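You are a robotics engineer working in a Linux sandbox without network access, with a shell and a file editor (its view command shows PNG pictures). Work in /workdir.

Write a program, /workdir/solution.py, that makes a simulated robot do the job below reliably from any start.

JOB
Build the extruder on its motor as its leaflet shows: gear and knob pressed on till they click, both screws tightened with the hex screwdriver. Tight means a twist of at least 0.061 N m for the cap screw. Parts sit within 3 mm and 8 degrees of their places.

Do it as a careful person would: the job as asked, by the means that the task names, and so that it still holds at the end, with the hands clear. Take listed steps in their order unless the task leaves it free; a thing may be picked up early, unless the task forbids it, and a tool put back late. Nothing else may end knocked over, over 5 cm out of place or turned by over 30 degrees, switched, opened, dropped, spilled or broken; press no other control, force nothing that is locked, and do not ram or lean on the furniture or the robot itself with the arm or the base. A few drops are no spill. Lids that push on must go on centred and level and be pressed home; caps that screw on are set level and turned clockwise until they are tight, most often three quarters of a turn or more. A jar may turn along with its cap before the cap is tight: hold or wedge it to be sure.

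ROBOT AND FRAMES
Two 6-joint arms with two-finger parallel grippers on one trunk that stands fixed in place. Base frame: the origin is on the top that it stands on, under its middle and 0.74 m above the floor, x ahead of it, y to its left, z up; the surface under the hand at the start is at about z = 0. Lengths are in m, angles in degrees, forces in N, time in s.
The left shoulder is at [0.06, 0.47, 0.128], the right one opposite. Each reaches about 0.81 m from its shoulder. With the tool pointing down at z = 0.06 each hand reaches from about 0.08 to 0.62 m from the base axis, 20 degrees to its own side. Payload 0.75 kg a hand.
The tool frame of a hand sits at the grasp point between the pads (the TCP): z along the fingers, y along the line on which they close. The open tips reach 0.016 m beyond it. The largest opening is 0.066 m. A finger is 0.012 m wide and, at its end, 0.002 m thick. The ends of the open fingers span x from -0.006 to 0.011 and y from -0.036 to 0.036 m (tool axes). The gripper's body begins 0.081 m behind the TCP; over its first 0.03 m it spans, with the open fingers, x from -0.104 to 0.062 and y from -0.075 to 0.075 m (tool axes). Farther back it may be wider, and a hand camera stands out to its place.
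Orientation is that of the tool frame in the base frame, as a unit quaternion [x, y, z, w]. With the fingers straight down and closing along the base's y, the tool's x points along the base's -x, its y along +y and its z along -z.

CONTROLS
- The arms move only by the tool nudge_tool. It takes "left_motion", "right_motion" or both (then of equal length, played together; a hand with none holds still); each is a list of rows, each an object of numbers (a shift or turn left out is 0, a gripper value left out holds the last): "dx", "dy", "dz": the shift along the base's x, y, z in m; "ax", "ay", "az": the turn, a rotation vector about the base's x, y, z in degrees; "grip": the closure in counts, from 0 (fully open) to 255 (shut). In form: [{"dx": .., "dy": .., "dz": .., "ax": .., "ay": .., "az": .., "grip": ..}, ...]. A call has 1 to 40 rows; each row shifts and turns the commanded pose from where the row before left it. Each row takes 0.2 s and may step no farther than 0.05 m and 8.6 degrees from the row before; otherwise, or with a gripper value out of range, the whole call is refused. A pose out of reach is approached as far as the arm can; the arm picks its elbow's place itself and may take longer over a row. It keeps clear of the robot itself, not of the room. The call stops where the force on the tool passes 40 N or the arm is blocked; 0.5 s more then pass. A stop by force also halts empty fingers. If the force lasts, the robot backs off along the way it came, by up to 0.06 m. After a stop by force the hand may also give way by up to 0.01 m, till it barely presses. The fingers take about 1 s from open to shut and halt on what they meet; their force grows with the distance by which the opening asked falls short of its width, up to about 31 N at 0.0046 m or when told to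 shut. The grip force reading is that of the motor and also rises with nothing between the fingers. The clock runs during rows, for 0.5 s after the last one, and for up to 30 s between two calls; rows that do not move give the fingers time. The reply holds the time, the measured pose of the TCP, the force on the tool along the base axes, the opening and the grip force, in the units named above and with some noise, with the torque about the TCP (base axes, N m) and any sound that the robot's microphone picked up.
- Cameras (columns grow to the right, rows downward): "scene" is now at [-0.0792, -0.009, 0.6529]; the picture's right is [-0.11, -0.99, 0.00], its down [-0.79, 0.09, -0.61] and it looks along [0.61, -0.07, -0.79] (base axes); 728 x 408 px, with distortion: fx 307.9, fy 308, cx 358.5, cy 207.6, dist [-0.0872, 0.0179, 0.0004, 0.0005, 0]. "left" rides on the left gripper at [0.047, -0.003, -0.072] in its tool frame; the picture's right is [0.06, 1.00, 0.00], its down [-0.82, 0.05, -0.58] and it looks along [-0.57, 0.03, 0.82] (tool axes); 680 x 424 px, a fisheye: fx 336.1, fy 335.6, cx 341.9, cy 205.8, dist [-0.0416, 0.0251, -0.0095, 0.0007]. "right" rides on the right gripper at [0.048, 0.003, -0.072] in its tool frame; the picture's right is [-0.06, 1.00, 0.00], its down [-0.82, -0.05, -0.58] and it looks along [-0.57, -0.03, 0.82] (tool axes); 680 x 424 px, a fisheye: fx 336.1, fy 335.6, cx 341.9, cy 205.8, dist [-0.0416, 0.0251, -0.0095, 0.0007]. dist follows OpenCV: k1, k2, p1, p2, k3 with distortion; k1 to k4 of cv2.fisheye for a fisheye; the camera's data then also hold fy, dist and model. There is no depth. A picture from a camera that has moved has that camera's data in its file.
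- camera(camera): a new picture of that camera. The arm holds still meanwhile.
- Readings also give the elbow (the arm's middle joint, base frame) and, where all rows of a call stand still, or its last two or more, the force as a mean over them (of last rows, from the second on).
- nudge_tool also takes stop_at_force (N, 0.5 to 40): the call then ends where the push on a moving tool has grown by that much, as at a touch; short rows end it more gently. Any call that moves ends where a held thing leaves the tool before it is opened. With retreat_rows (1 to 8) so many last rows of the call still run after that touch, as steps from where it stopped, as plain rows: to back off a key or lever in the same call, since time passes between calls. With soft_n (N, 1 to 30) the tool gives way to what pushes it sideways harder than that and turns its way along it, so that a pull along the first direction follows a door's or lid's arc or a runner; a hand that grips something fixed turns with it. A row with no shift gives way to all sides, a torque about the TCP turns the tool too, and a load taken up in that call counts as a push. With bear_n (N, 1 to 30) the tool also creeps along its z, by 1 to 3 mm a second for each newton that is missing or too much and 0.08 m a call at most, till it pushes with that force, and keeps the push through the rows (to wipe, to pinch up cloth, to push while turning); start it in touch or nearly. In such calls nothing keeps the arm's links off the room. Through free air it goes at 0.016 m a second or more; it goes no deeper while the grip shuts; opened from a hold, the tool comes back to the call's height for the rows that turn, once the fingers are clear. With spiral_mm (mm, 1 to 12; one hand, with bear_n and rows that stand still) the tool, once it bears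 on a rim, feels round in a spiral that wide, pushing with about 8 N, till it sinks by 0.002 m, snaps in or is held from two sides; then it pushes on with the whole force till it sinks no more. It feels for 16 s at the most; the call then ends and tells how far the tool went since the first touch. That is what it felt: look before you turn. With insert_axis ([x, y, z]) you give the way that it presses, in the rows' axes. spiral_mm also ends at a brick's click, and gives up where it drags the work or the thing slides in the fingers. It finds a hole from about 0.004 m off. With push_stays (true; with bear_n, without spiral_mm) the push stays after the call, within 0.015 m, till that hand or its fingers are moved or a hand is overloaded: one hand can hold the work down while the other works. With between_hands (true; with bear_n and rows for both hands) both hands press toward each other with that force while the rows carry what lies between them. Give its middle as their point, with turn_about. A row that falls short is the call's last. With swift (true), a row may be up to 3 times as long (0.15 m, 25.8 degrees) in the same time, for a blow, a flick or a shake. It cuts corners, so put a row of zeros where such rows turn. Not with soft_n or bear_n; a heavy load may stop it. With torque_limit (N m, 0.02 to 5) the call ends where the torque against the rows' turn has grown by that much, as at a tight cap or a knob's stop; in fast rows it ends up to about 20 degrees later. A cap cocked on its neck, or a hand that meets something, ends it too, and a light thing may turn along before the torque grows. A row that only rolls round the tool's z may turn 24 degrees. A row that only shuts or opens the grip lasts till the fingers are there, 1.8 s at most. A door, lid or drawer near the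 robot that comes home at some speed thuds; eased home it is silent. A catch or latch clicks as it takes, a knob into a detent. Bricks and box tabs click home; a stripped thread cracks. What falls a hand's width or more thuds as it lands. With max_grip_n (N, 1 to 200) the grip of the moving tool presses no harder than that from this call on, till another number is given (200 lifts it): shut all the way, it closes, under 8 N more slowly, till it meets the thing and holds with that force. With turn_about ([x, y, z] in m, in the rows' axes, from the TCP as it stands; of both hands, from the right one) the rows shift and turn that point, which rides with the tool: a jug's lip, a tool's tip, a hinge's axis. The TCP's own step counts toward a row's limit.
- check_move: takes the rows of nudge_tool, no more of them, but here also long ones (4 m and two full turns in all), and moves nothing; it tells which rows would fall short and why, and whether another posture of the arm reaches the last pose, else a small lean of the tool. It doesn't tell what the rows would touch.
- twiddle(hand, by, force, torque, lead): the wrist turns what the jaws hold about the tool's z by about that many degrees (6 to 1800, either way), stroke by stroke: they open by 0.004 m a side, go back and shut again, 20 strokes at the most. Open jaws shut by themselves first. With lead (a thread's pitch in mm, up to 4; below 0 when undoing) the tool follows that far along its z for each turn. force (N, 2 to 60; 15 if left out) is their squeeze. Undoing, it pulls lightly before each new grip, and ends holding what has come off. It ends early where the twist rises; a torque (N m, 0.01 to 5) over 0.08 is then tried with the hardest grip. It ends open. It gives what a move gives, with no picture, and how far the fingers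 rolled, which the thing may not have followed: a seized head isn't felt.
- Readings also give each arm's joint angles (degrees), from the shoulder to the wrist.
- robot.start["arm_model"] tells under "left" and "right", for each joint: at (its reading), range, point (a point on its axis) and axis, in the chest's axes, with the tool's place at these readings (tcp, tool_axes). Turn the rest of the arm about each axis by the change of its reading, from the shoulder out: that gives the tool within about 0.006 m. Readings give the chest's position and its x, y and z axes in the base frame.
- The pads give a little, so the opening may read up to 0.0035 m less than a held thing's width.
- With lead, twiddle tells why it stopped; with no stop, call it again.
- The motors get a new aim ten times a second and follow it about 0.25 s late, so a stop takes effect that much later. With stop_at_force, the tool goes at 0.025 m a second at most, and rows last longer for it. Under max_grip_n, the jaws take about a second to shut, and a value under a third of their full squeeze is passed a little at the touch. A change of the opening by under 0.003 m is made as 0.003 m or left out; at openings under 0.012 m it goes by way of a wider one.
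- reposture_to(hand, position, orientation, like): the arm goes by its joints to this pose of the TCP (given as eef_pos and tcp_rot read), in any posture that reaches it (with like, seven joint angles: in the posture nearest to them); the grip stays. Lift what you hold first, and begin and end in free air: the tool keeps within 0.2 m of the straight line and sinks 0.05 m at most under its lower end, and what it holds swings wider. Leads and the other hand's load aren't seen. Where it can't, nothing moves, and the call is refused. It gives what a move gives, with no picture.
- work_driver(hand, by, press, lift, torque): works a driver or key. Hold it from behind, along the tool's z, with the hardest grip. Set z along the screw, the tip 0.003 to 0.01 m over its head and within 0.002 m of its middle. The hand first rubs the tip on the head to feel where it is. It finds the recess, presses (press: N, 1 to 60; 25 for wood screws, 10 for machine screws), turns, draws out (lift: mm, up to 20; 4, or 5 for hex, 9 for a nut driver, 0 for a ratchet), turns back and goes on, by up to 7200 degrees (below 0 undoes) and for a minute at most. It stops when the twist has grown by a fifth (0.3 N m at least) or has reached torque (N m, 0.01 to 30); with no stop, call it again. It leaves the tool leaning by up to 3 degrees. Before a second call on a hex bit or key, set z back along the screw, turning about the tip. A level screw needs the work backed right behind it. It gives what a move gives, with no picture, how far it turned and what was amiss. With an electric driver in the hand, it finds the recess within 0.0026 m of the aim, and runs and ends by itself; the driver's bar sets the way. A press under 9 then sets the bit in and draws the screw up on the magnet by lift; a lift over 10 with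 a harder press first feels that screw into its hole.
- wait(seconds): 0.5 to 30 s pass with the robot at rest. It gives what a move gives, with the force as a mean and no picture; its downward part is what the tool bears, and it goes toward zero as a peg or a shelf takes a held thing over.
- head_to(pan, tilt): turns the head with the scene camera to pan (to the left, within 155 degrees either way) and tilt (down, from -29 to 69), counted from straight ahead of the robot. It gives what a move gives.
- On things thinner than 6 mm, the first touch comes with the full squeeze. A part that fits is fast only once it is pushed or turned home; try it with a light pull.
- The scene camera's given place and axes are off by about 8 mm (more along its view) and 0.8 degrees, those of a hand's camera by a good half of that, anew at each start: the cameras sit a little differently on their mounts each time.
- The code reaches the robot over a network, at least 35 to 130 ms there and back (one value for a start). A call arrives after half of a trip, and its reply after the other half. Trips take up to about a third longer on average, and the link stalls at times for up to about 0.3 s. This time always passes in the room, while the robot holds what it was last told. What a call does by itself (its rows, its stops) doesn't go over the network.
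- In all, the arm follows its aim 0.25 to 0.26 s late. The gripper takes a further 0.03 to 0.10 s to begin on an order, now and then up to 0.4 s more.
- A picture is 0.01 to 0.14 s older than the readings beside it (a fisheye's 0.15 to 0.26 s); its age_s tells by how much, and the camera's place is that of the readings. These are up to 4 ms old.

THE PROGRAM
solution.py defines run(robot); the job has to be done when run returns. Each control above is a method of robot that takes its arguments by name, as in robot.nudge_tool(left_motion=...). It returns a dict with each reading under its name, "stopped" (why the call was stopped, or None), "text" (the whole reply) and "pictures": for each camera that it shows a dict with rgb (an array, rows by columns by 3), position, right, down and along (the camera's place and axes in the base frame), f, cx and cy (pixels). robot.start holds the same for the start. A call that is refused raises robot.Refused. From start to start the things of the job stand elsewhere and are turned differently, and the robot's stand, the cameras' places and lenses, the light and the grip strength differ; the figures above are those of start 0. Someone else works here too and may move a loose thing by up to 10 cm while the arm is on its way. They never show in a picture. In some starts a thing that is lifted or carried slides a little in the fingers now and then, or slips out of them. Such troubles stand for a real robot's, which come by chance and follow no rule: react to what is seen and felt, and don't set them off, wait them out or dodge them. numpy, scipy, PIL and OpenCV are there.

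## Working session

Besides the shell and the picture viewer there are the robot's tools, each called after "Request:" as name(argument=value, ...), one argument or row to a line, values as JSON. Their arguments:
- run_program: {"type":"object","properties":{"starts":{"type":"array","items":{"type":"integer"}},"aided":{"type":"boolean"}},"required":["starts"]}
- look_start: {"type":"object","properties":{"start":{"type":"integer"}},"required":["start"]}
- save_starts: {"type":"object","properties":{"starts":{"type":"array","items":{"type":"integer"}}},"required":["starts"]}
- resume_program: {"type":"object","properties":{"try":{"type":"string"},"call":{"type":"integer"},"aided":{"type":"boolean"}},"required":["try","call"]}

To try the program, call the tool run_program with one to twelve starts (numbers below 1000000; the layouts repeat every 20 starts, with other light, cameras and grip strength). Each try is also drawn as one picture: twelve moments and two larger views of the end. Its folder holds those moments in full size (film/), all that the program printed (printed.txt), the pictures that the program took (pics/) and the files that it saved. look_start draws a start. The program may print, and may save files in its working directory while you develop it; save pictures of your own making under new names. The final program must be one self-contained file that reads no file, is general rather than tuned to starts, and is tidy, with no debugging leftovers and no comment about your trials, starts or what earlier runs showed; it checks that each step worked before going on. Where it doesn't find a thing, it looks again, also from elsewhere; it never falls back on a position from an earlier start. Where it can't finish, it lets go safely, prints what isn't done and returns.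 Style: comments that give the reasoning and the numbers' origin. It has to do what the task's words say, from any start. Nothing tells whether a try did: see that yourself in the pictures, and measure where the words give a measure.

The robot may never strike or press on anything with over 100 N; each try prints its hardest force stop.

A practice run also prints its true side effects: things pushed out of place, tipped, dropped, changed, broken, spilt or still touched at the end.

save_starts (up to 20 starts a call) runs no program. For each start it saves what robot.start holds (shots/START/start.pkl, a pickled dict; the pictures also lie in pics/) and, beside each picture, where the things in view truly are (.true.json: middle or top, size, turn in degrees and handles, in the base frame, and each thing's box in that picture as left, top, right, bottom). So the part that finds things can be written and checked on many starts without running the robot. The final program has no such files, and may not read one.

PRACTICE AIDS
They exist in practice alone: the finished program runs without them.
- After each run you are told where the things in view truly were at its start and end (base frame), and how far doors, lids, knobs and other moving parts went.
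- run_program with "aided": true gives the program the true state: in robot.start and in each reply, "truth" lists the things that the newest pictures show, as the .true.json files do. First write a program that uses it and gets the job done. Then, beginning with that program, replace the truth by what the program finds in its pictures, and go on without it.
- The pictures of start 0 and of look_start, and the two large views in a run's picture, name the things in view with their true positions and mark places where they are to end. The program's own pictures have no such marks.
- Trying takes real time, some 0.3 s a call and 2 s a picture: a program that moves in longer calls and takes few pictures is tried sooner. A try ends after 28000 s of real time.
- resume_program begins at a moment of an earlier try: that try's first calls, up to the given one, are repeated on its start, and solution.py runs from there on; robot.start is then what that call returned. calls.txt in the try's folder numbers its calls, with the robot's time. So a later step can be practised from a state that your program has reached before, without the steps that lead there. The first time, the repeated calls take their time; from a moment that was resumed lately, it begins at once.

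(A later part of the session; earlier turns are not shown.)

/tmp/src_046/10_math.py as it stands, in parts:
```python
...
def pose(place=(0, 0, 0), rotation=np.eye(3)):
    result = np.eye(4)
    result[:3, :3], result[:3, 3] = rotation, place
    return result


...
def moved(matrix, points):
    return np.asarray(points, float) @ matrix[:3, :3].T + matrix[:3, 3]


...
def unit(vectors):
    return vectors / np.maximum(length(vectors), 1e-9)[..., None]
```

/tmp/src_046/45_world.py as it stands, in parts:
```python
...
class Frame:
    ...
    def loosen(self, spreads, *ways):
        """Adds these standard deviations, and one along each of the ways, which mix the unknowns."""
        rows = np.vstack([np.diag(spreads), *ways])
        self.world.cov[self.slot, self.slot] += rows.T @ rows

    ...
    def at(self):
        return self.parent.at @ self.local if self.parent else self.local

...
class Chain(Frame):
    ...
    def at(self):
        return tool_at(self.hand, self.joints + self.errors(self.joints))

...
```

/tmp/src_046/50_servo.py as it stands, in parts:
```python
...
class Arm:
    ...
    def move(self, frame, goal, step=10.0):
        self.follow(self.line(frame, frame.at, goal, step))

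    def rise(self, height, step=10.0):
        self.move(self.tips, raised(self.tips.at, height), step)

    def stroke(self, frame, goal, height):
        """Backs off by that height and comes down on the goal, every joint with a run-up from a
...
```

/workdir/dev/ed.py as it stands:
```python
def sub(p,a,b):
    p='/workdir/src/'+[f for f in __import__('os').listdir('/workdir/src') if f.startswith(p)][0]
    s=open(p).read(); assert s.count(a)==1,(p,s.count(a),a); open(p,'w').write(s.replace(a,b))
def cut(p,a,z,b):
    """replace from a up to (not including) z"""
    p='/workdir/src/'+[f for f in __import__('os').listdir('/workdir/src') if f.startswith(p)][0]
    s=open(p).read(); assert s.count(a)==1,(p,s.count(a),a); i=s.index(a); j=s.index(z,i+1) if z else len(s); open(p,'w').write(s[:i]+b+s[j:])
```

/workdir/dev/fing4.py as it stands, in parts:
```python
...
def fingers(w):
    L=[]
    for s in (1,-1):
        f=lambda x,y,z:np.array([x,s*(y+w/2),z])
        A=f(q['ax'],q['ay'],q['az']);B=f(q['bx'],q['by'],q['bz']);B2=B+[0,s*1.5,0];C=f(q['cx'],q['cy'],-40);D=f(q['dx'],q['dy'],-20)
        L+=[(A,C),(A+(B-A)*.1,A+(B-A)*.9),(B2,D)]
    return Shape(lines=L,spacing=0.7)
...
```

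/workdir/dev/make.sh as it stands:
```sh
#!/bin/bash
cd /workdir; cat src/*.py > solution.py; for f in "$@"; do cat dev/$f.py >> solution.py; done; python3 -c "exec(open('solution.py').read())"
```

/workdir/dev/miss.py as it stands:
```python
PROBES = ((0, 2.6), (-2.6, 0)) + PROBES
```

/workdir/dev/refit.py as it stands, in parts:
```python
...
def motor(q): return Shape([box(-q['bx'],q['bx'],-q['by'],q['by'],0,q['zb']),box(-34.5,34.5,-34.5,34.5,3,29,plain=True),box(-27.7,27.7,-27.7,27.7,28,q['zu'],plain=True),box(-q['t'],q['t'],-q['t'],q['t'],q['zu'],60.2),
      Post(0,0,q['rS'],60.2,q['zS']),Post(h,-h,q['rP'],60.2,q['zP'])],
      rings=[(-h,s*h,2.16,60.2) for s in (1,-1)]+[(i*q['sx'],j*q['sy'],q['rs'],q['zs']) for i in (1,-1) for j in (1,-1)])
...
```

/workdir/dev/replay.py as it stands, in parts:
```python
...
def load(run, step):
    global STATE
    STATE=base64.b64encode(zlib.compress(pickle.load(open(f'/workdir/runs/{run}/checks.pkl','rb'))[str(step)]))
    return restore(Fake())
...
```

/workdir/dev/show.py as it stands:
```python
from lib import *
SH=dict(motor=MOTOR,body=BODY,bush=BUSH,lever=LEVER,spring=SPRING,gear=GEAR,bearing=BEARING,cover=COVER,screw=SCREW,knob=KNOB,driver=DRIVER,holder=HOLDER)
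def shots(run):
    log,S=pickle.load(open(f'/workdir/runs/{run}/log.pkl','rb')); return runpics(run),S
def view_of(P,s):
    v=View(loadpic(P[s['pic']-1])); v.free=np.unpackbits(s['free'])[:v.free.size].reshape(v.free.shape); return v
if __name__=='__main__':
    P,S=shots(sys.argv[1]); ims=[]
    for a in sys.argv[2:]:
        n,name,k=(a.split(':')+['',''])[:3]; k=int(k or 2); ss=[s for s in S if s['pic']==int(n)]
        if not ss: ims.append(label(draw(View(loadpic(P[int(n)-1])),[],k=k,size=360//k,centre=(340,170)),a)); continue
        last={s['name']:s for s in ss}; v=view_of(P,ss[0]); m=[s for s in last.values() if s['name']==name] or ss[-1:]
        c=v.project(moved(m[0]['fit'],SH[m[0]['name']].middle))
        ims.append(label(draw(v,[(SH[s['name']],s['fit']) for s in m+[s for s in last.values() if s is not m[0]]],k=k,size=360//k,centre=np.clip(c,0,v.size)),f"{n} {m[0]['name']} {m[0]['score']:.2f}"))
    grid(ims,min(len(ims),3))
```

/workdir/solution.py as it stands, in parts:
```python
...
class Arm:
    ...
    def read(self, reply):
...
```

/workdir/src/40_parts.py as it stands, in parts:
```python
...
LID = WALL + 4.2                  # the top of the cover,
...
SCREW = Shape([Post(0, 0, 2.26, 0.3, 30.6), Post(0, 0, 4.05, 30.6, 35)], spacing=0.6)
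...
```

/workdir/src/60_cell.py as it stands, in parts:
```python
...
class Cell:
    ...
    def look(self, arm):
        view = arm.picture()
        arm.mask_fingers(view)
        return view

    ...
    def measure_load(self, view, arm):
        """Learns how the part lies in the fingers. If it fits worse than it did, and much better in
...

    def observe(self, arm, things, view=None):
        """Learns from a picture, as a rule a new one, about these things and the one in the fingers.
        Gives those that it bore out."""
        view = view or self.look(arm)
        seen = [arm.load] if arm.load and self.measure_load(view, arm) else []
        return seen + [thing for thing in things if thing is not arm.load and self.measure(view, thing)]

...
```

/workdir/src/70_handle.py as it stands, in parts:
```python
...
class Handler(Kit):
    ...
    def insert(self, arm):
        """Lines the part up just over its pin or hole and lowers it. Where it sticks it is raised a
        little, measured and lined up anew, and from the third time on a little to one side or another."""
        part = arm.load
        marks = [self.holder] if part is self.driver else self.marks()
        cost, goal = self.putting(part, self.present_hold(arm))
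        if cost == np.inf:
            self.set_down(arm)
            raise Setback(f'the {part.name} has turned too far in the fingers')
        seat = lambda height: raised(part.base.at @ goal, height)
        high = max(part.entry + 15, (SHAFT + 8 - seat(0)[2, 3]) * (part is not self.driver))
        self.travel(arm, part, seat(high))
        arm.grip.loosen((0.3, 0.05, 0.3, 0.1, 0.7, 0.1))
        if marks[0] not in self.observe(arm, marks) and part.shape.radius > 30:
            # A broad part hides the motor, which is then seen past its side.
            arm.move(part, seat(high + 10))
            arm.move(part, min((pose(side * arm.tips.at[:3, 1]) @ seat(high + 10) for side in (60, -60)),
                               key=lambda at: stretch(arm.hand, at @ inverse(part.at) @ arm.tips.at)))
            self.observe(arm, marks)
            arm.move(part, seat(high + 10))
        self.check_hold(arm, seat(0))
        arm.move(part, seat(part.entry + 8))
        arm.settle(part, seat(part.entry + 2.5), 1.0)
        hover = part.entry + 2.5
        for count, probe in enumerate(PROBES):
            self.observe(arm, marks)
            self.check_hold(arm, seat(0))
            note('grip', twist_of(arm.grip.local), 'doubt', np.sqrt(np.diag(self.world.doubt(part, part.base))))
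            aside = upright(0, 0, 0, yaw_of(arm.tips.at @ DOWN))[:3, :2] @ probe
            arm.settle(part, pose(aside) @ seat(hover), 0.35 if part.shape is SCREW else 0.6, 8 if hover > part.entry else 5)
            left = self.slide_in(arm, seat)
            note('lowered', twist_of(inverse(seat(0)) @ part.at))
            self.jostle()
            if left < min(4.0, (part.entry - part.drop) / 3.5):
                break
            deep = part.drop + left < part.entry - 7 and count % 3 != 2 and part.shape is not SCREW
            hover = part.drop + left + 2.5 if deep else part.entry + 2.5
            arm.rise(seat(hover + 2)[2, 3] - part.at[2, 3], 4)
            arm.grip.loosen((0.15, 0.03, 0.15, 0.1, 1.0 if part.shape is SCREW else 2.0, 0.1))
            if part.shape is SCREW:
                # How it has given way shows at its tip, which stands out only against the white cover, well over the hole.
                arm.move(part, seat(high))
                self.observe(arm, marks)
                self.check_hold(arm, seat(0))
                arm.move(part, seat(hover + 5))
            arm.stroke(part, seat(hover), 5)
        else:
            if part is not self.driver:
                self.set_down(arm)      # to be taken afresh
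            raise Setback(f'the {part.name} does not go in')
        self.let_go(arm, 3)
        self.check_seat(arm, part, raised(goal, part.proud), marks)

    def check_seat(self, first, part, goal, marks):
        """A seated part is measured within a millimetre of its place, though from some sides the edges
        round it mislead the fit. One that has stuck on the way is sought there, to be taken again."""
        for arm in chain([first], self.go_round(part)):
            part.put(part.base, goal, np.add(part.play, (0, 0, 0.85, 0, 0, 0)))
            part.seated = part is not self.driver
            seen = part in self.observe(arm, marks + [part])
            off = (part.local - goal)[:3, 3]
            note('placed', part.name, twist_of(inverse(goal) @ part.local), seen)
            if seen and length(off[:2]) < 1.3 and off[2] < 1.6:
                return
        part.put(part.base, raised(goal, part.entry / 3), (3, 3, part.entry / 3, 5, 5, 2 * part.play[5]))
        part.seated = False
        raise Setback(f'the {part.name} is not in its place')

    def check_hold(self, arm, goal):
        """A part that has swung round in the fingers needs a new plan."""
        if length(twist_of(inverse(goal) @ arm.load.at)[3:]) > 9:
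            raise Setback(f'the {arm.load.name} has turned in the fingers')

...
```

```bash
cd /workdir; grep -v "see \(motor\|cover\|body\|lever\|holder\)" runs/049_start934/log.txt | grep "STEP\|on cover\|grip\|SLID\|SETBACK\|placed\|settled\|lower \|in hole" | sed 's/  */ /g' | cut -c1-150 | head -120
```

```text
[428 t0 p0] STEP 9 put in the screw
[434 t661 p1] settled 1 [ 0.69 -0.1 -0.95]
[436 t665 p1] settled 1 [-0.22 0.32 0.17]
[443 t673 p2] settled 1 [ 0.69 -0.51 0.25]
[446 t679 p2] settled 2 [-0.22 0.13 -0.28]
[462 t705 p5] settled 1 [ 0.17 -0.46 -0.81]
[477 t724 p9] settled 1 [-0.61 0.01 -0.7 ]
[479 t725 p10] grip [-0. -0.06 -4.5 0.3 0.04 0. ] doubt [0.61 0.56 0.64 0.91 0.96 0.53]
[488 t743 p10] settled 9 [0.19 0.19 0.46]
[490 t746 p10] lower 2.99 lag 2.43 push 7.30
[492 t747 p11] in hole? -0.86137384 0.069133915
[492 t747 p11] on cover at [ 0.46 3.48 26.4 0.44 -0.45 0.16] grip [ 0. -0.05 -5.26 0.3 -0.14 0. ]
[500 t756 p13] grip [ 0.19 -0.04 -5.25 0.23 -0.11 0. ] doubt [0.75 0.66 0.42 1.2 1.33 0.61]
[507 t770 p13] settled 7 [-0.41 -0.14 0.19]
[509 t772 p13] lower 3.72 lag 3.43 push 7.02
[511 t774 p14] in hole? -1.2855685 -1.1531795
[511 t774 p14] on cover at [ 0.1 0.06 26.4 0.32 -0.7 0.16] grip [ 0.19 -0.04 -5.45 0.23 -0.16 0. ]
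[519 t783 p16] grip [ 0.24 -0.05 -5.4 0.42 -1.52 0. ] doubt [1.34 1.22 0.42 2.2 2.38 0.69]
[525 t795 p16] settled 6 [-0.09 -0.12 0.02]
[527 t797 p16] lower 3.53 lag 3.41 push 8.20
[529 t798 p17] in hole? -1.2696128 -1.2484741
[529 t798 p17] on cover at [ 1.21 1.24 26.4 0.38 -0.67 0.09] grip [ 0.25 -0.05 -5.73 0.42 -1.6 0. ]
[537 t808 p19] grip [ 0.44 -0.06 -5.72 0.58 -1.87 0. ] doubt [1.23 1.1 0.42 2.02 2.2 0.76]
[538 t810 p19] settled 1 [-0.04 0.14 0.62]
[540 t812 p19] lower 3.53 lag 2.80 push 6.64
[542 t814 p20] in hole? -1.4017555 -1.2939092
[542 t814 p20] on cover at [ 1.66 1.36 26.4 0.27 -0.73 0.16] grip [ 0.46 -0.06 -6.15 0.58 -1.98 0. ]
[546 t817 p21] SETBACK put in the screw the screw has turned in the fingers
[554 t830 p22] settled 3 [ 0.05 0.07 -0.36]
[556 t832 p23] grip [ 0.21 0.01 -6.43 0.03 11.85 0.09] doubt [0.51 0.45 0.51 0.82 0.88 0.83]
[558 t836 p23] settled 2 [ 0.11 -0.03 0.24]
[560 t838 p23] lower 4.50 lag 4.15 push 7.46
[562 t839 p24] in hole? -0.15174855 0.10691371
[562 t839 p24] on cover at [ 0.14 4.33 26.4 0.55 -0.58 0.05] grip [ 0.32 0.01 -5.9 0.03 12. 0.09]
[570 t848 p26] grip [ 0.2 0.02 -6.01 -0.2 15.68 0.11] doubt [0.56 0.51 0.41 1.01 1.06 0.89]
[576 t860 p26] settled 6 [ 0.23 -0.33 -0.28]
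[578 t862 p26] lower 3.96 lag 3.96 push 6.14
[580 t863 p27] in hole? -1.1337453 -0.51070964
[580 t863 p27] on cover at [ 0.47 -0.01 26.4 0.56 -0.71 0.12] grip [ 0.21 0.02 -5.97 -0.2 15.69 0.11]
[588 t872 p29] grip [-0.01 -0.03 -6.08 -0.12 20.55 0.1 ] doubt [0.58 0.54 0.4 1.07 1.1 0.94]
[592 t880 p29] settled 4 [-0.15 -0.01 0.1 ]
[594 t882 p29] lower -0.50 lag -0.70 push 1.06
[596 t884 p30] in hole? -1.2978705 -0.04770134
[602 t891 p30] lower 0.07 lag 0.07 push -0.93
[607 t896 p31] placed screw [ 0.2 -0.03 0.35 0.01 0.04 -0. ] True
[607 t896 p31] STEP 10 put in the screw
[618 t915 p33] settled 2 [ 0.11 0.23 -0.43]
[633 t939 p37] settled 1 [ 0.78 -0.11 -0.95]
[635 t940 p38] grip [ 0.05 -0.05 -4.52 0.04 -0.09 -0.03] doubt [0.33 0.78 0.59 1.07 0.42 0.53]
[641 t952 p38] settled 6 [-0.09 0.04 -0.19]
[643 t955 p38] lower 3.72 lag 3.72 push 4.04
[645 t956 p39] in hole? -1.1817265 -0.070628695
[645 t956 p39] on cover at [ 2.58 -0.6 26.4 -0.46 -0.03 -0.31] grip [ 0. -0.05 -4.59 0.04 -0.08 -0.03]
[653 t964 p41] grip [ 0.17 -0.08 -4.71 0.08 -0.49 -0.06] doubt [0.36 0.83 0.41 1.55 0.53 0.62]
[656 t970 p41] settled 3 [ 0.17 0.23 -0.04]
[658 t972 p41] lower 3.71 lag 3.65 push 8.36
[660 t974 p42] in hole? -1.3305825 -0.39269766
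[660 t974 p42] on cover at [-2.21 0.55 26.4 -0.63 0.43 -0.42] grip [ 0.03 -0.08 -4.9 0.08 -0.48 -0.06]
[668 t982 p44] grip [-0.06 -0.02 -4.83 -0.22 2.15 0.16] doubt [0.38 0.88 0.41 1.62 0.55 0.7 ]
[672 t990 p44] settled 4 [ 0.4 -0.13 0.79]
[674 t992 p44] lower 0.06 lag -0.83 push -1.80
[676 t993 p45] in hole? -1.714626 -0.19631088
[682 t1000 p45] lower -0.54 lag -0.54 push 0.44
[687 t1006 p46] placed screw [-0.15 -0.02 -0.02 -0. -0.02 -0. ] True
```

```bash
cd /workdir/dev; grep "see screw" ../runs/049_start934/log.txt | sed -n '5,32p' | sed 's/  */ /g' | cut -c1-110; python3 show.py 049_start934 10:screw:4 12:screw:4 13:screw:4 15:screw:4 16:screw:4 18:screw:4 19:screw:4 21:screw:4 23:screw:4
```

```text
[472 t716 p8] see screw 0.78 158 m 0.23 [ 0.3 -0.35 0.68 -0.42 -0.56 -0. ] 0.1s
[472 t716 p8] see screw 0.80 156 m 0.23 [ 0.84 0.13 1. 0.6 -1.71 0. ] 0.2s
[472 t716 p8] see screw 0.80 156 m 0.23 [ 0.85 0.13 1.04 0.62 -1.75 0.01] 0.4s
[475 t720 p9] see screw 0.78 150 m 0.28 [-0.35 -0.57 1.33 -0.09 0.16 0. ] 0.1s
[479 t725 p10] see screw 0.76 119 m 0.30 [-0.38 -0.6 1.31 -0.22 0.29 -0. ] 0.1s
[496 t750 p12] see screw 0.69 156 m 0.28 [-0.45 -0.68 0.36 -0.64 0.57 -0. ] 0.2s
[496 t750 p12] see screw 0.70 156 m 0.27 [-0.75 -1.27 0.45 -1.62 1.07 -0.01] 0.2s
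[496 t750 p12] see screw 0.73 153 m 0.27 [-1.35 -2.68 0.58 -4.03 2.11 -0.02] 0.6s
[500 t756 p13] see screw 0.77 141 m 0.31 [ 0.81 2.13 1.06 4.59 -1.65 0.02] 0.1s
[515 t777 p15] see screw 0.69 152 m 0.29 [-0.31 -0.65 0.04 -1.19 0.53 -0.02] 0.2s
[515 t777 p15] see screw 0.68 150 m 0.29 [-0.43 -0.91 -0. -1.65 0.75 -0.06] 0.3s
[515 t777 p15] see screw 0.68 153 m 0.29 [-0.34 -0.71 0.35 -0.99 0.49 -0. ] 0.6s
[519 t783 p16] see screw 0.78 123 m 0.31 [ 1.25 2.8 1.47 6.02 -2.47 -0.02] 0.1s
[533 t802 p18] see screw 0.59 151 m 0.30 [ 0.16 0. 0.77 0.76 -0.54 -0.02] 0.2s
[533 t802 p18] see screw 0.57 152 m 0.30 [ 0.32 0.37 0.82 1.41 -0.81 -0.02] 0.3s
[533 t802 p18] see screw 0.57 152 m 0.29 [ 0.5 0.79 0.69 2.02 -1.1 -0.02] 0.6s
[537 t808 p19] see screw 0.73 121 m 0.33 [ 0.49 1.2 1.55 3.19 -1.2 0.01] 0.1s
[546 t817 p21] see screw 0.65 137 m 0.35 [ -2.4 -7.32 0.43 -13.38 4.24 -0.05] 0.2s
[550 t823 p22] see screw 0.66 169 m 0.24 [-0.71 -0.23 -0.02 -0.33 1.11 -0.01] 0.2s
[556 t832 p23] see screw 0.68 142 m 0.26 [ 0.13 0.38 -0.53 0.09 0.15 -0. ] 0.1s
[566 t843 p25] see screw 0.70 172 m 0.28 [-1.55 -2.16 0.94 -3.39 2.45 -0.01] 0.2s
[570 t848 p26] see screw 0.65 160 m 0.27 [ 1.35 2.01 0.77 4.1 -2.61 0.01] 0.1s
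[584 t867 p28] see screw 0.66 176 m 0.34 [-1.4 -2.44 0.39 -4.61 2.75 -0.03] 0.2s
[588 t872 p29] see screw 0.67 146 m 0.31 [-0.06 -0.53 0.46 -0.68 0.07 -0. ] 0.1s
[607 t896 p31] see screw 0.76 74 m 0.00 [ 0.26 0.07 0.09 -0.02 0.08 0. ] 0.0s
[611 t902 p32] see screw 0.77 114 m 0.27 [ 0.31 -0.01 -0.31 -0.63 -0.36 -0.01] 0.0s
[615 t910 p33] see screw 0.65 114 m -0.01 [ 0.05 0.7 0.85 0.02 -0.22 -0.01] 0.0s
[620 t916 p34] see screw 0.55 119 m -0.00 [-0.05 0.87 0.7 -0.15 0.02 -0.01] 0.0s
```

View /workdir/dev/a.png

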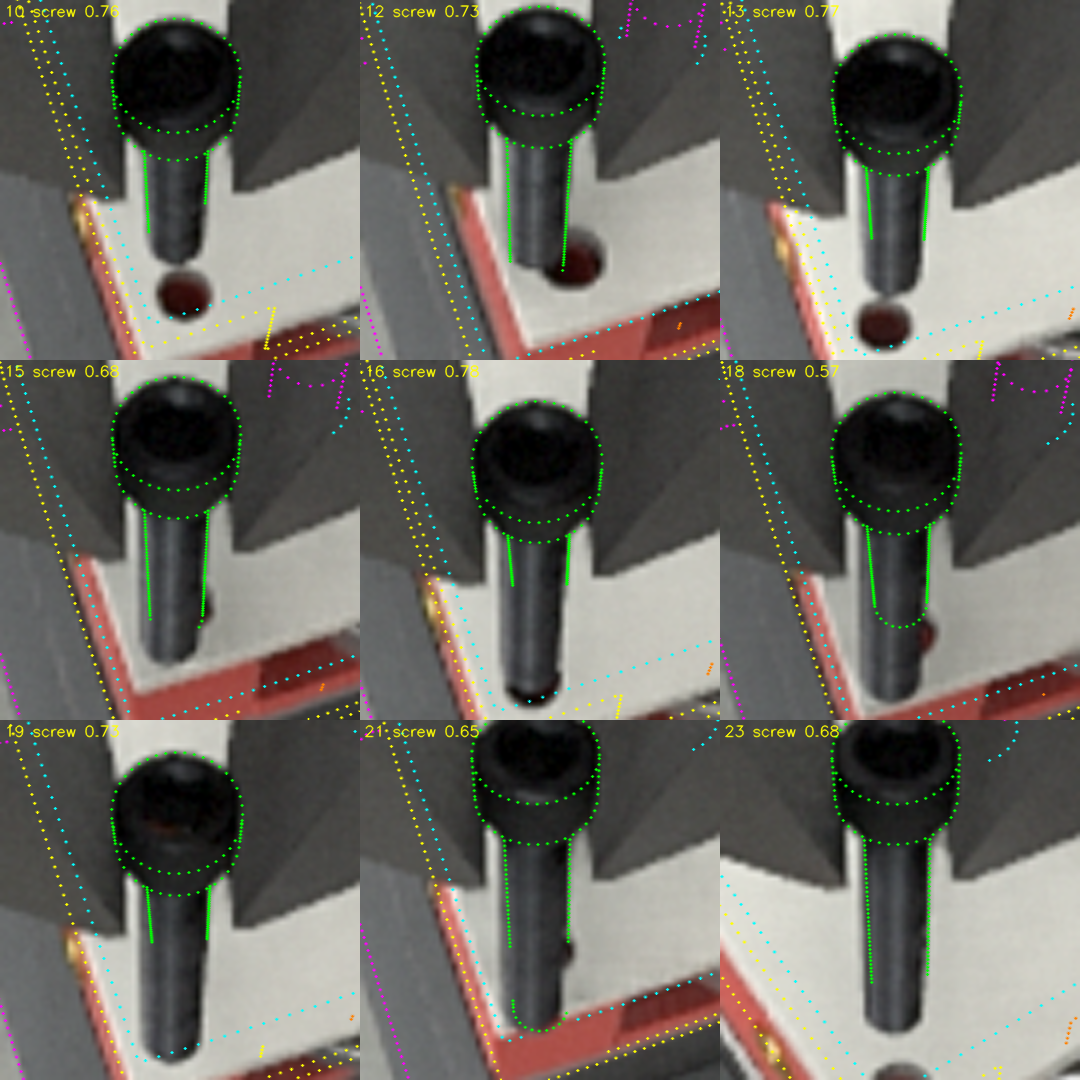

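```bash
cd /workdir/dev; cp /tmp/src_046/{30_view,40_parts,65_kit}.py ../src/; cat > /tmp/e1.py <<'E'
from ed import *
sub('60','''    def observe(self, arm, things, view=None):
        """Learns from a picture, as a rule a new one, about these things and the one in the fingers.
        Gives those that it bore out."""
        view = view or self.look(arm)
        seen = [arm.load] if arm.load and self.measure_load(view, arm) else []''','''    def observe(self, arm, things, view=None, load=True):
        """Learns from a picture, as a rule a new one, about these things and as a rule the one in the
        fingers. Gives those that it bore out."""
        view = view or self.look(arm)
        seen = [arm.load] if load and arm.load and self.measure_load(view, arm) else []''')
sub('70',"""        part = arm.load
        marks = [self.holder] if part is self.driver else self.marks()
""","""        part, screw = arm.load, arm.load.shape is SCREW
        marks = [self.holder] if part is self.driver else self.marks()
""")
sub('70',"""        if marks[0] not in self.observe(arm, marks) and part.shape.radius > 30:
""","""        if screw:
            self.sight_screw(arm, seat(high))
        elif marks[0] not in self.observe(arm, marks) and part.shape.radius > 30:
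""")
sub('70',"""        for count, probe in enumerate(PROBES):
            self.observe(arm, marks)
""","""        for count, probe in enumerate(PROBES):
            self.observe(arm, marks, load=not screw)
""")
sub('70',"0.35 if part.shape is SCREW else 0.6","0.35 if screw else 0.6")
sub('70',"count % 3 != 2 and part.shape is not SCREW","count % 3 != 2 and not screw")
cut('70',"            arm.rise(seat(hover + 2)[2, 3]","            arm.stroke(part, seat(hover), 5)","""            arm.rise(seat(high if screw else hover + 2)[2, 3] - part.at[2, 3], 4)
            arm.grip.loosen((0.15, 0.03, 0.15, 0.1, 1.0 if screw else 2.0, 0.1))
            if screw:
                self.sight_screw(arm, seat(high))
                arm.move(part, seat(hover + 5))
""")
sub('70',"""    def check_seat(self, first""","""    def sight_screw(self, arm, goal):
        \"\"\"Measures the screw in the fingers, and brings it back to this pose high over its hole. The hole is
        as dark as the screw and its rim would be taken for the tip, so that is seen against a bare patch of
        the cover, as far as 27 mm aside will do it.\"\"\"
        sight = unit((arm.camera.at - arm.load.at)[:3, 3])
        tip = moved(self.motor.at, (-17, 0, LID)) + sight * (goal[2, 3] - LID) / max(sight[2], 0.6)
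        arm.move(arm.load, pose((tip - goal[:3, 3]) * (1, 1, 0)) @ goal)
        self.observe(arm, self.marks())
        self.check_hold(arm, goal)
        arm.move(arm.load, goal)

    def check_seat(self, first""")
E
PYTHONPATH=. python3 /tmp/e1.py; cd ..; diff -r /tmp/src_046 src; dev/make.sh wrap state last miss
```

```text
diff -r /tmp/src_046/60_cell.py src/60_cell.py
193,195c193,195
<     def observe(self, arm, things, view=None):
<         """Learns from a picture, as a rule a new one, about these things and the one in the fingers.
<         Gives those that it bore out."""
---
>     def observe(self, arm, things, view=None, load=True):
>         """Learns from a picture, as a rule a new one, about these things and as a rule the one in the
>         fingers. Gives those that it bore out."""
197c197
<         seen = [arm.load] if arm.load and self.measure_load(view, arm) else []
---
>         seen = [arm.load] if load and arm.load and self.measure_load(view, arm) else []
diff -r /tmp/src_046/70_handle.py src/70_handle.py
37c37,38
<         """After a touch the seated parts may lie anywhere in their play, which is a millimetre at the most."""
---
>         """After a touch the seated parts may lie anywhere in their play, but no farther off than their pins
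>         allow. The lever swings freely till the bearing holds it in."""
42a44,46
>         for part in self.marks()[1:]:
>             limits = np.array([1, 1, 0.3, 0.3, 0.3, 90 if part is self.lever and not self.bearing.seated else 4.8])
>             part.local = part.seat @ twist(np.clip(twist_of(inverse(part.seat) @ part.local), -limits, limits))
229c233
<         part = arm.load
---
>         part, screw = arm.load, arm.load.shape is SCREW
239c243,245
<         if marks[0] not in self.observe(arm, marks) and part.shape.radius > 30:
---
>         if screw:
>             self.sight_screw(arm, seat(high))
>         elif marks[0] not in self.observe(arm, marks) and part.shape.radius > 30:
251c257
<             self.observe(arm, marks)
---
>             self.observe(arm, marks, load=not screw)
255c261
<             arm.settle(part, pose(aside) @ seat(hover), 0.35 if part.shape is SCREW else 0.6, 8 if hover > part.entry else 5)
---
>             arm.settle(part, pose(aside) @ seat(hover), 0.35 if screw else 0.6, 8 if hover > part.entry else 5)
261c267
<             deep = part.drop + left < part.entry - 7 and count % 3 != 2 and part.shape is not SCREW
---
>             deep = part.drop + left < part.entry - 7 and count % 3 != 2 and not screw
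263,264c269,273
<             arm.rise(seat(hover + 2)[2, 3] - part.at[2, 3], 4)
<             arm.grip.loosen((0.15, 0.03, 0.15, 0.1, 1.0 if part.shape is SCREW else 2.0, 0.1))
---
>             arm.rise(seat(high if screw else hover + 2)[2, 3] - part.at[2, 3], 4)
>             arm.grip.loosen((0.15, 0.03, 0.15, 0.1, 1.0 if screw else 2.0, 0.1))
>             if screw:
>                 self.sight_screw(arm, seat(high))
>                 arm.move(part, seat(hover + 5))
272a282,292
>     def sight_screw(self, arm, goal):
>         """Measures the screw in the fingers, and brings it back to this pose high over its hole. The hole is
>         as dark as the screw and its rim would be taken for the tip, so that is seen against a bare patch of
>         the cover, as far as 27 mm aside will do it."""
>         sight = unit((arm.camera.at - arm.load.at)[:3, 3])
>         tip = moved(self.motor.at, (-17, 0, LID)) + sight * (goal[2, 3] - LID) / max(sight[2], 0.6)
>         arm.move(arm.load, pose((tip - goal[:3, 3]) * (1, 1, 0)) @ goal)
>         self.observe(arm, self.marks())
>         self.check_hold(arm, goal)
>         arm.move(arm.load, goal)
> 
310d329
<                 self.measure_load(view, arm)
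```

Request:
resume_program(
  try="048_start934",
  call=428,
)

```text
start 934: the program ran to its end; ended at 866 s after 156 calls; force stops 0; side effects: none; picture: runs/050_start934/film.png
truly, at the start (base frame, m): extruder body middle [0.111, -0.047, 0.011], turned 175.0 degrees; pivot bush middle [0.168, -0.043, 0.008], turned -167.0 degrees; tension lever middle [0.366, 0.018, 0.007], turned -56.0 degrees; idler bearing middle [0.399, -0.238, 0.004], turned 71.0 degrees; extruder cover middle [0.3, 0.117, 0.007], turned -80.0 degrees; pressure spring middle [0.416, -0.114, 0.005], turned 3.0 degrees; cap screw middle [0.345, -0.3, 0.022], turned 90.0 degrees; cap screw middle [0.345, -0.334, 0.022], turned 90.0 degrees; drive gear middle [0.271, -0.252, 0.007], turned 74.0 degrees; feed knob middle [0.112, -0.281, 0.007], turned -35.0 degrees; hex screwdriver middle [0.343, -0.381, 0.076], turned -90.0 degrees; spring rest middle [0.245, -0.37, 0.003], turned -90.0 degrees; spent cartridge middle [0.292, 0.235, 0.028], turned -78.0 degrees; extruder leaflet middle [0.567, -0.076, 0.133], turned -90.0 degrees; new cartridge middle [0.261, 0.333, 0.028], turned -155.0 degrees; fan hood middle [0.39, 0.33, 0.02], turned -96.0 degrees
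truly, at the end (base frame, m): extruder body middle [0.29, -0.13, 0.071], turned -90.0 degrees; tension lever middle [0.303, -0.126, 0.073], turned -90.0 degrees; extruder cover middle [0.29, -0.13, 0.089], turned -90.0 degrees; pressure spring middle [0.295, -0.11, 0.072], turned -90.0 degrees; cap screw middle [0.266, -0.153, 0.077], turned 103.0 degrees; cap screw middle [0.267, -0.107, 0.077], turned -53.0 degrees; feed knob middle [0.112, -0.281, 0.007], turned -35.0 degrees; hex screwdriver middle [0.343, -0.381, 0.076], turned -90.0 degrees; new cartridge middle [0.261, 0.333, 0.028], turned -155.0 degrees; spent cartridge middle [0.292, 0.235, 0.028], turned -78.0 degrees; spring rest middle [0.245, -0.37, 0.003], turned -90.0 degrees; filter tub middle [0.28, 0.49, 0.033], turned -90.0 degrees; fan hood middle [0.39, 0.33, 0.02], turned -96.0 degrees; fume filter leaflet middle [0.559, 0.49, 0.133], turned -90.0 degrees
Built.
sim 866 s, 584 calls, 29 pictures, cpu 9 s
```

```bash
cd /workdir; grep "STEP\|on cover\|grip\|SLID\|SETBACK\|placed\|lower \|see screw\|Error" runs/050_start934/log.txt | sed 's/  */ /g' | cut -c1-130 | head -90; ls runs/050_start934/pics | head -5
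```

```text
[428 t0 p0] STEP 9 put in the screw
[446 t682 p3] see screw 0.76 107 m 0.22 [ 0.53 0.15 -0.79 -1.22 -0.14 -0.02] 0.0s
[450 t688 p4] see screw 0.68 79 m -0.00 [ 0.14 0.29 -0.71 -0.1 0.17 -0. ] 0.0s
[454 t692 p5] see screw 0.67 92 m 0.00 [ 0.03 0.2 -0.49 0.05 0.13 0. ] 0.0s
[457 t696 p6] see screw 0.63 98 m 0.16 [-0.12 0.12 -0.12 -0.07 0.01 0. ] 0.1s
[461 t700 p7] see screw 0.80 158 m 0.24 [ 0.81 0. 0.35 0.08 -1.33 0.01] 0.1s
[461 t700 p7] see screw 0.80 158 m 0.24 [ 0.85 0.03 0.36 0.12 -1.41 0.06] 0.2s
[461 t700 p7] see screw 0.81 156 m 0.24 [ 0.8 -0.02 0.66 0.2 -1.54 0.07] 0.4s
[465 t706 p8] see screw 0.72 156 m 0.24 [ 0.05 0.07 1.01 0.84 -0.69 0. ] 0.1s
[470 t711 p9] grip [-0.06 -0.1 -4.52 0.51 -0.9 0. ] doubt [0.41 0.38 0.65 0.64 0.67 0.53]
[476 t722 p9] lower 3.30 lag 3.30 push 8.06
[478 t723 p10] on cover at [-0.9 3.12 26.4 0.41 -0.32 -0.02] grip [-0.05 -0.1 -5.09 0.51 -0.96 0. ]
[482 t727 p11] see screw 0.69 159 m 0.25 [-0.68 -1.07 0.52 -1.26 0.69 -0.01] 0.1s
[487 t733 p12] grip [ 0.2 -0.08 -5.11 0.51 0.54 0.01] doubt [0.52 0.48 0.44 0.95 0.98 0.61]
[491 t740 p12] lower 3.91 lag 3.41 push 9.30
[493 t741 p13] on cover at [ 1. -0.05 26.4 0.26 -0.46 -0.08] grip [ 0.2 -0.08 -5.07 0.51 0.54 0.01]
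[497 t745 p14] see screw 0.69 162 m 0.28 [-1.37 -2. 0.82 -3.11 2.06 -0.01] 0.1s
[502 t751 p15] grip [ 0.27 -0.05 -5.11 0.41 4.16 0.02] doubt [0.53 0.48 0.44 1.01 1.04 0.69]
[508 t760 p15] lower -1.22 lag 0.28 push 0.03
[516 t768 p16] lower 0.42 lag 0.54 push 0.59
[521 t774 p17] see screw 0.80 70 m 0.00 [ 0.23 0.08 0.07 -0.01 0.05 0. ] 0.0s
[521 t774 p17] placed screw [ 0.19 -0. 0.24 0. 0.02 -0. ] True
[521 t774 p17] STEP 10 put in the screw
[525 t780 p18] see screw 0.77 114 m 0.27 [ 0.35 0.03 -0.4 -0.65 -0.4 -0. ] 0.0s
[529 t787 p19] see screw 0.61 115 m -0.00 [-0.11 0.56 0.63 -0.01 0.08 0. ] 0.0s
[533 t792 p20] see screw 0.51 119 m 0.00 [-0.09 1.14 1.04 -0.08 -0.05 -0.01] 0.0s
[536 t795 p21] see screw 0.57 123 m 0.12 [-0.04 0.76 0.87 -0.01 0.1 -0. ] 0.0s
[540 t799 p22] see screw 0.61 183 m 0.10 [ 0.24 1.14 1.45 -0.23 -0.87 0.01] 0.1s
[540 t799 p22] see screw 0.62 183 m 0.10 [ 0.36 0.65 1.4 -0.94 -1.06 0.01] 0.1s
[540 t799 p22] see screw 0.62 183 m 0.10 [ 0.45 0.36 1.38 -1.35 -1.21 0.07] 0.4s
[545 t813 p23] see screw 0.68 183 m 0.35 [ 0.67 -0.47 1.18 -0.02 0.41 0. ] 0.1s
[551 t821 p24] grip [-0.22 0.07 -4.53 -0.33 -0.42 0.24] doubt [0.32 0.76 0.6 1.09 0.44 0.53]
[555 t827 p24] lower 3.88 lag 3.88 push 4.56
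[557 t828 p25] on cover at [ 1.8 -0.48 26.4 -0.42 0.03 -0.33] grip [-0.21 0.07 -4.52 -0.33 -0.42 0.24]
[561 t834 p26] see screw 0.71 185 m 0.31 [ 4.2 -2.71 1.68 -3.25 -4.72 -0.02] 0.2s
[566 t840 p27] grip [-0.11 0.05 -4.59 -0.44 3.76 0.31] doubt [0.6 2.05 0.47 3.21 0.91 0.62]
[570 t846 p27] lower 0.35 lag -0.55 push -0.42
[578 t854 p28] lower -0.37 lag -0.37 push 0.26
[583 t860 p29] see screw 0.74 77 m 0.00 [ 0.09 -0.05 0.26 0.01 0.03 -0. ] 0.0s
[583 t860 p29] placed screw [-0.01 0.01 -0.01 -0.01 -0.01 -0. ] True
473_right.json
473_right.png
477_right.json
477_right.png
486_right.json
```

```bash
cd /workdir; python3 dev/final.py; ls -la solution.py dev/final_046.py; wc solution.py; diff <(cat solution.py) dev/final_046.py | head -150; python3 -c "import ast;ast.parse(open('solution.py').read())"
```

```text
unused in sides {'eye', 'spacing'}
2306 lines, longest 165
-rw-r--r-- 1 agent agent 127933 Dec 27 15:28 dev/final_046.py
-rw-r--r-- 1 agent agent 129118 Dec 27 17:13 solution.py
  2306  16268 129118 solution.py
1248,1250c1248,1250
<     def observe(self, arm, things, view=None, load=True):
<         """Learns from a picture, as a rule a new one, about these things and as a rule the one in the
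<         fingers. Gives those that it bore out."""
---
>     def observe(self, arm, things, view=None):
>         """Learns from a picture, as a rule a new one, about these things and the one in the fingers.
>         Gives those that it bore out."""
1252c1252
<         seen = [arm.load] if load and arm.load and self.measure_load(view, arm) else []
---
>         seen = [arm.load] if arm.load and self.measure_load(view, arm) else []
1631,1632c1631
<         """After a touch the seated parts may lie anywhere in their play, but no farther off than their pins
<         allow. The lever swings freely till the bearing holds it in."""
---
>         """After a touch the seated parts may lie anywhere in their play, which is a millimetre at the most."""
1638,1640d1636
<         for part in self.marks()[1:]:
<             limits = np.array([1, 1, 0.3, 0.3, 0.3, 90 if part is self.lever and not self.bearing.seated else 4.8])
<             part.local = part.seat @ twist(np.clip(twist_of(inverse(part.seat) @ part.local), -limits, limits))
1821c1817
<         part, screw = arm.load, arm.load.shape is SCREW
---
>         part = arm.load
1831,1833c1827
<         if screw:
<             self.sight_screw(arm, seat(high))
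<         elif marks[0] not in self.observe(arm, marks) and part.shape.radius > 30:
---
>         if marks[0] not in self.observe(arm, marks) and part.shape.radius > 30:
1845c1839
<             self.observe(arm, marks, load=not screw)
---
>             self.observe(arm, marks)
1848c1842
<             arm.settle(part, pose(aside) @ seat(hover), 0.35 if screw else 0.6, 8 if hover > part.entry else 5)
---
>             arm.settle(part, pose(aside) @ seat(hover), 0.35 if part.shape is SCREW else 0.6, 8 if hover > part.entry else 5)
1853c1847
<             deep = part.drop + left < part.entry - 7 and count % 3 != 2 and not screw
---
>             deep = part.drop + left < part.entry - 7 and count % 3 != 2 and part.shape is not SCREW
1855,1859c1849,1850
<             arm.rise(seat(high if screw else hover + 2)[2, 3] - part.at[2, 3], 4)
<             arm.grip.loosen((0.15, 0.03, 0.15, 0.1, 1.0 if screw else 2.0, 0.1))
<             if screw:
<                 self.sight_screw(arm, seat(high))
<                 arm.move(part, seat(hover + 5))
---
>             arm.rise(seat(hover + 2)[2, 3] - part.at[2, 3], 4)
>             arm.grip.loosen((0.15, 0.03, 0.15, 0.1, 1.0 if part.shape is SCREW else 2.0, 0.1))
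1868,1878d1858
<     def sight_screw(self, arm, goal):
<         """Measures the screw in the fingers, and brings it back to this pose high over its hole. The hole is
<         as dark as the screw and its rim would be taken for the tip, so that is seen against a bare patch of
<         the cover, as far as 27 mm aside will do it."""
<         sight = unit((arm.camera.at - arm.load.at)[:3, 3])
<         tip = moved(self.motor.at, (-17, 0, LID)) + sight * (goal[2, 3] - LID) / max(sight[2], 0.6)
<         arm.move(arm.load, pose((tip - goal[:3, 3]) * (1, 1, 0)) @ goal)
<         self.observe(arm, self.marks())
<         self.check_hold(arm, goal)
<         arm.move(arm.load, goal)
< 
1914a1895
>                 self.measure_load(view, arm)
```

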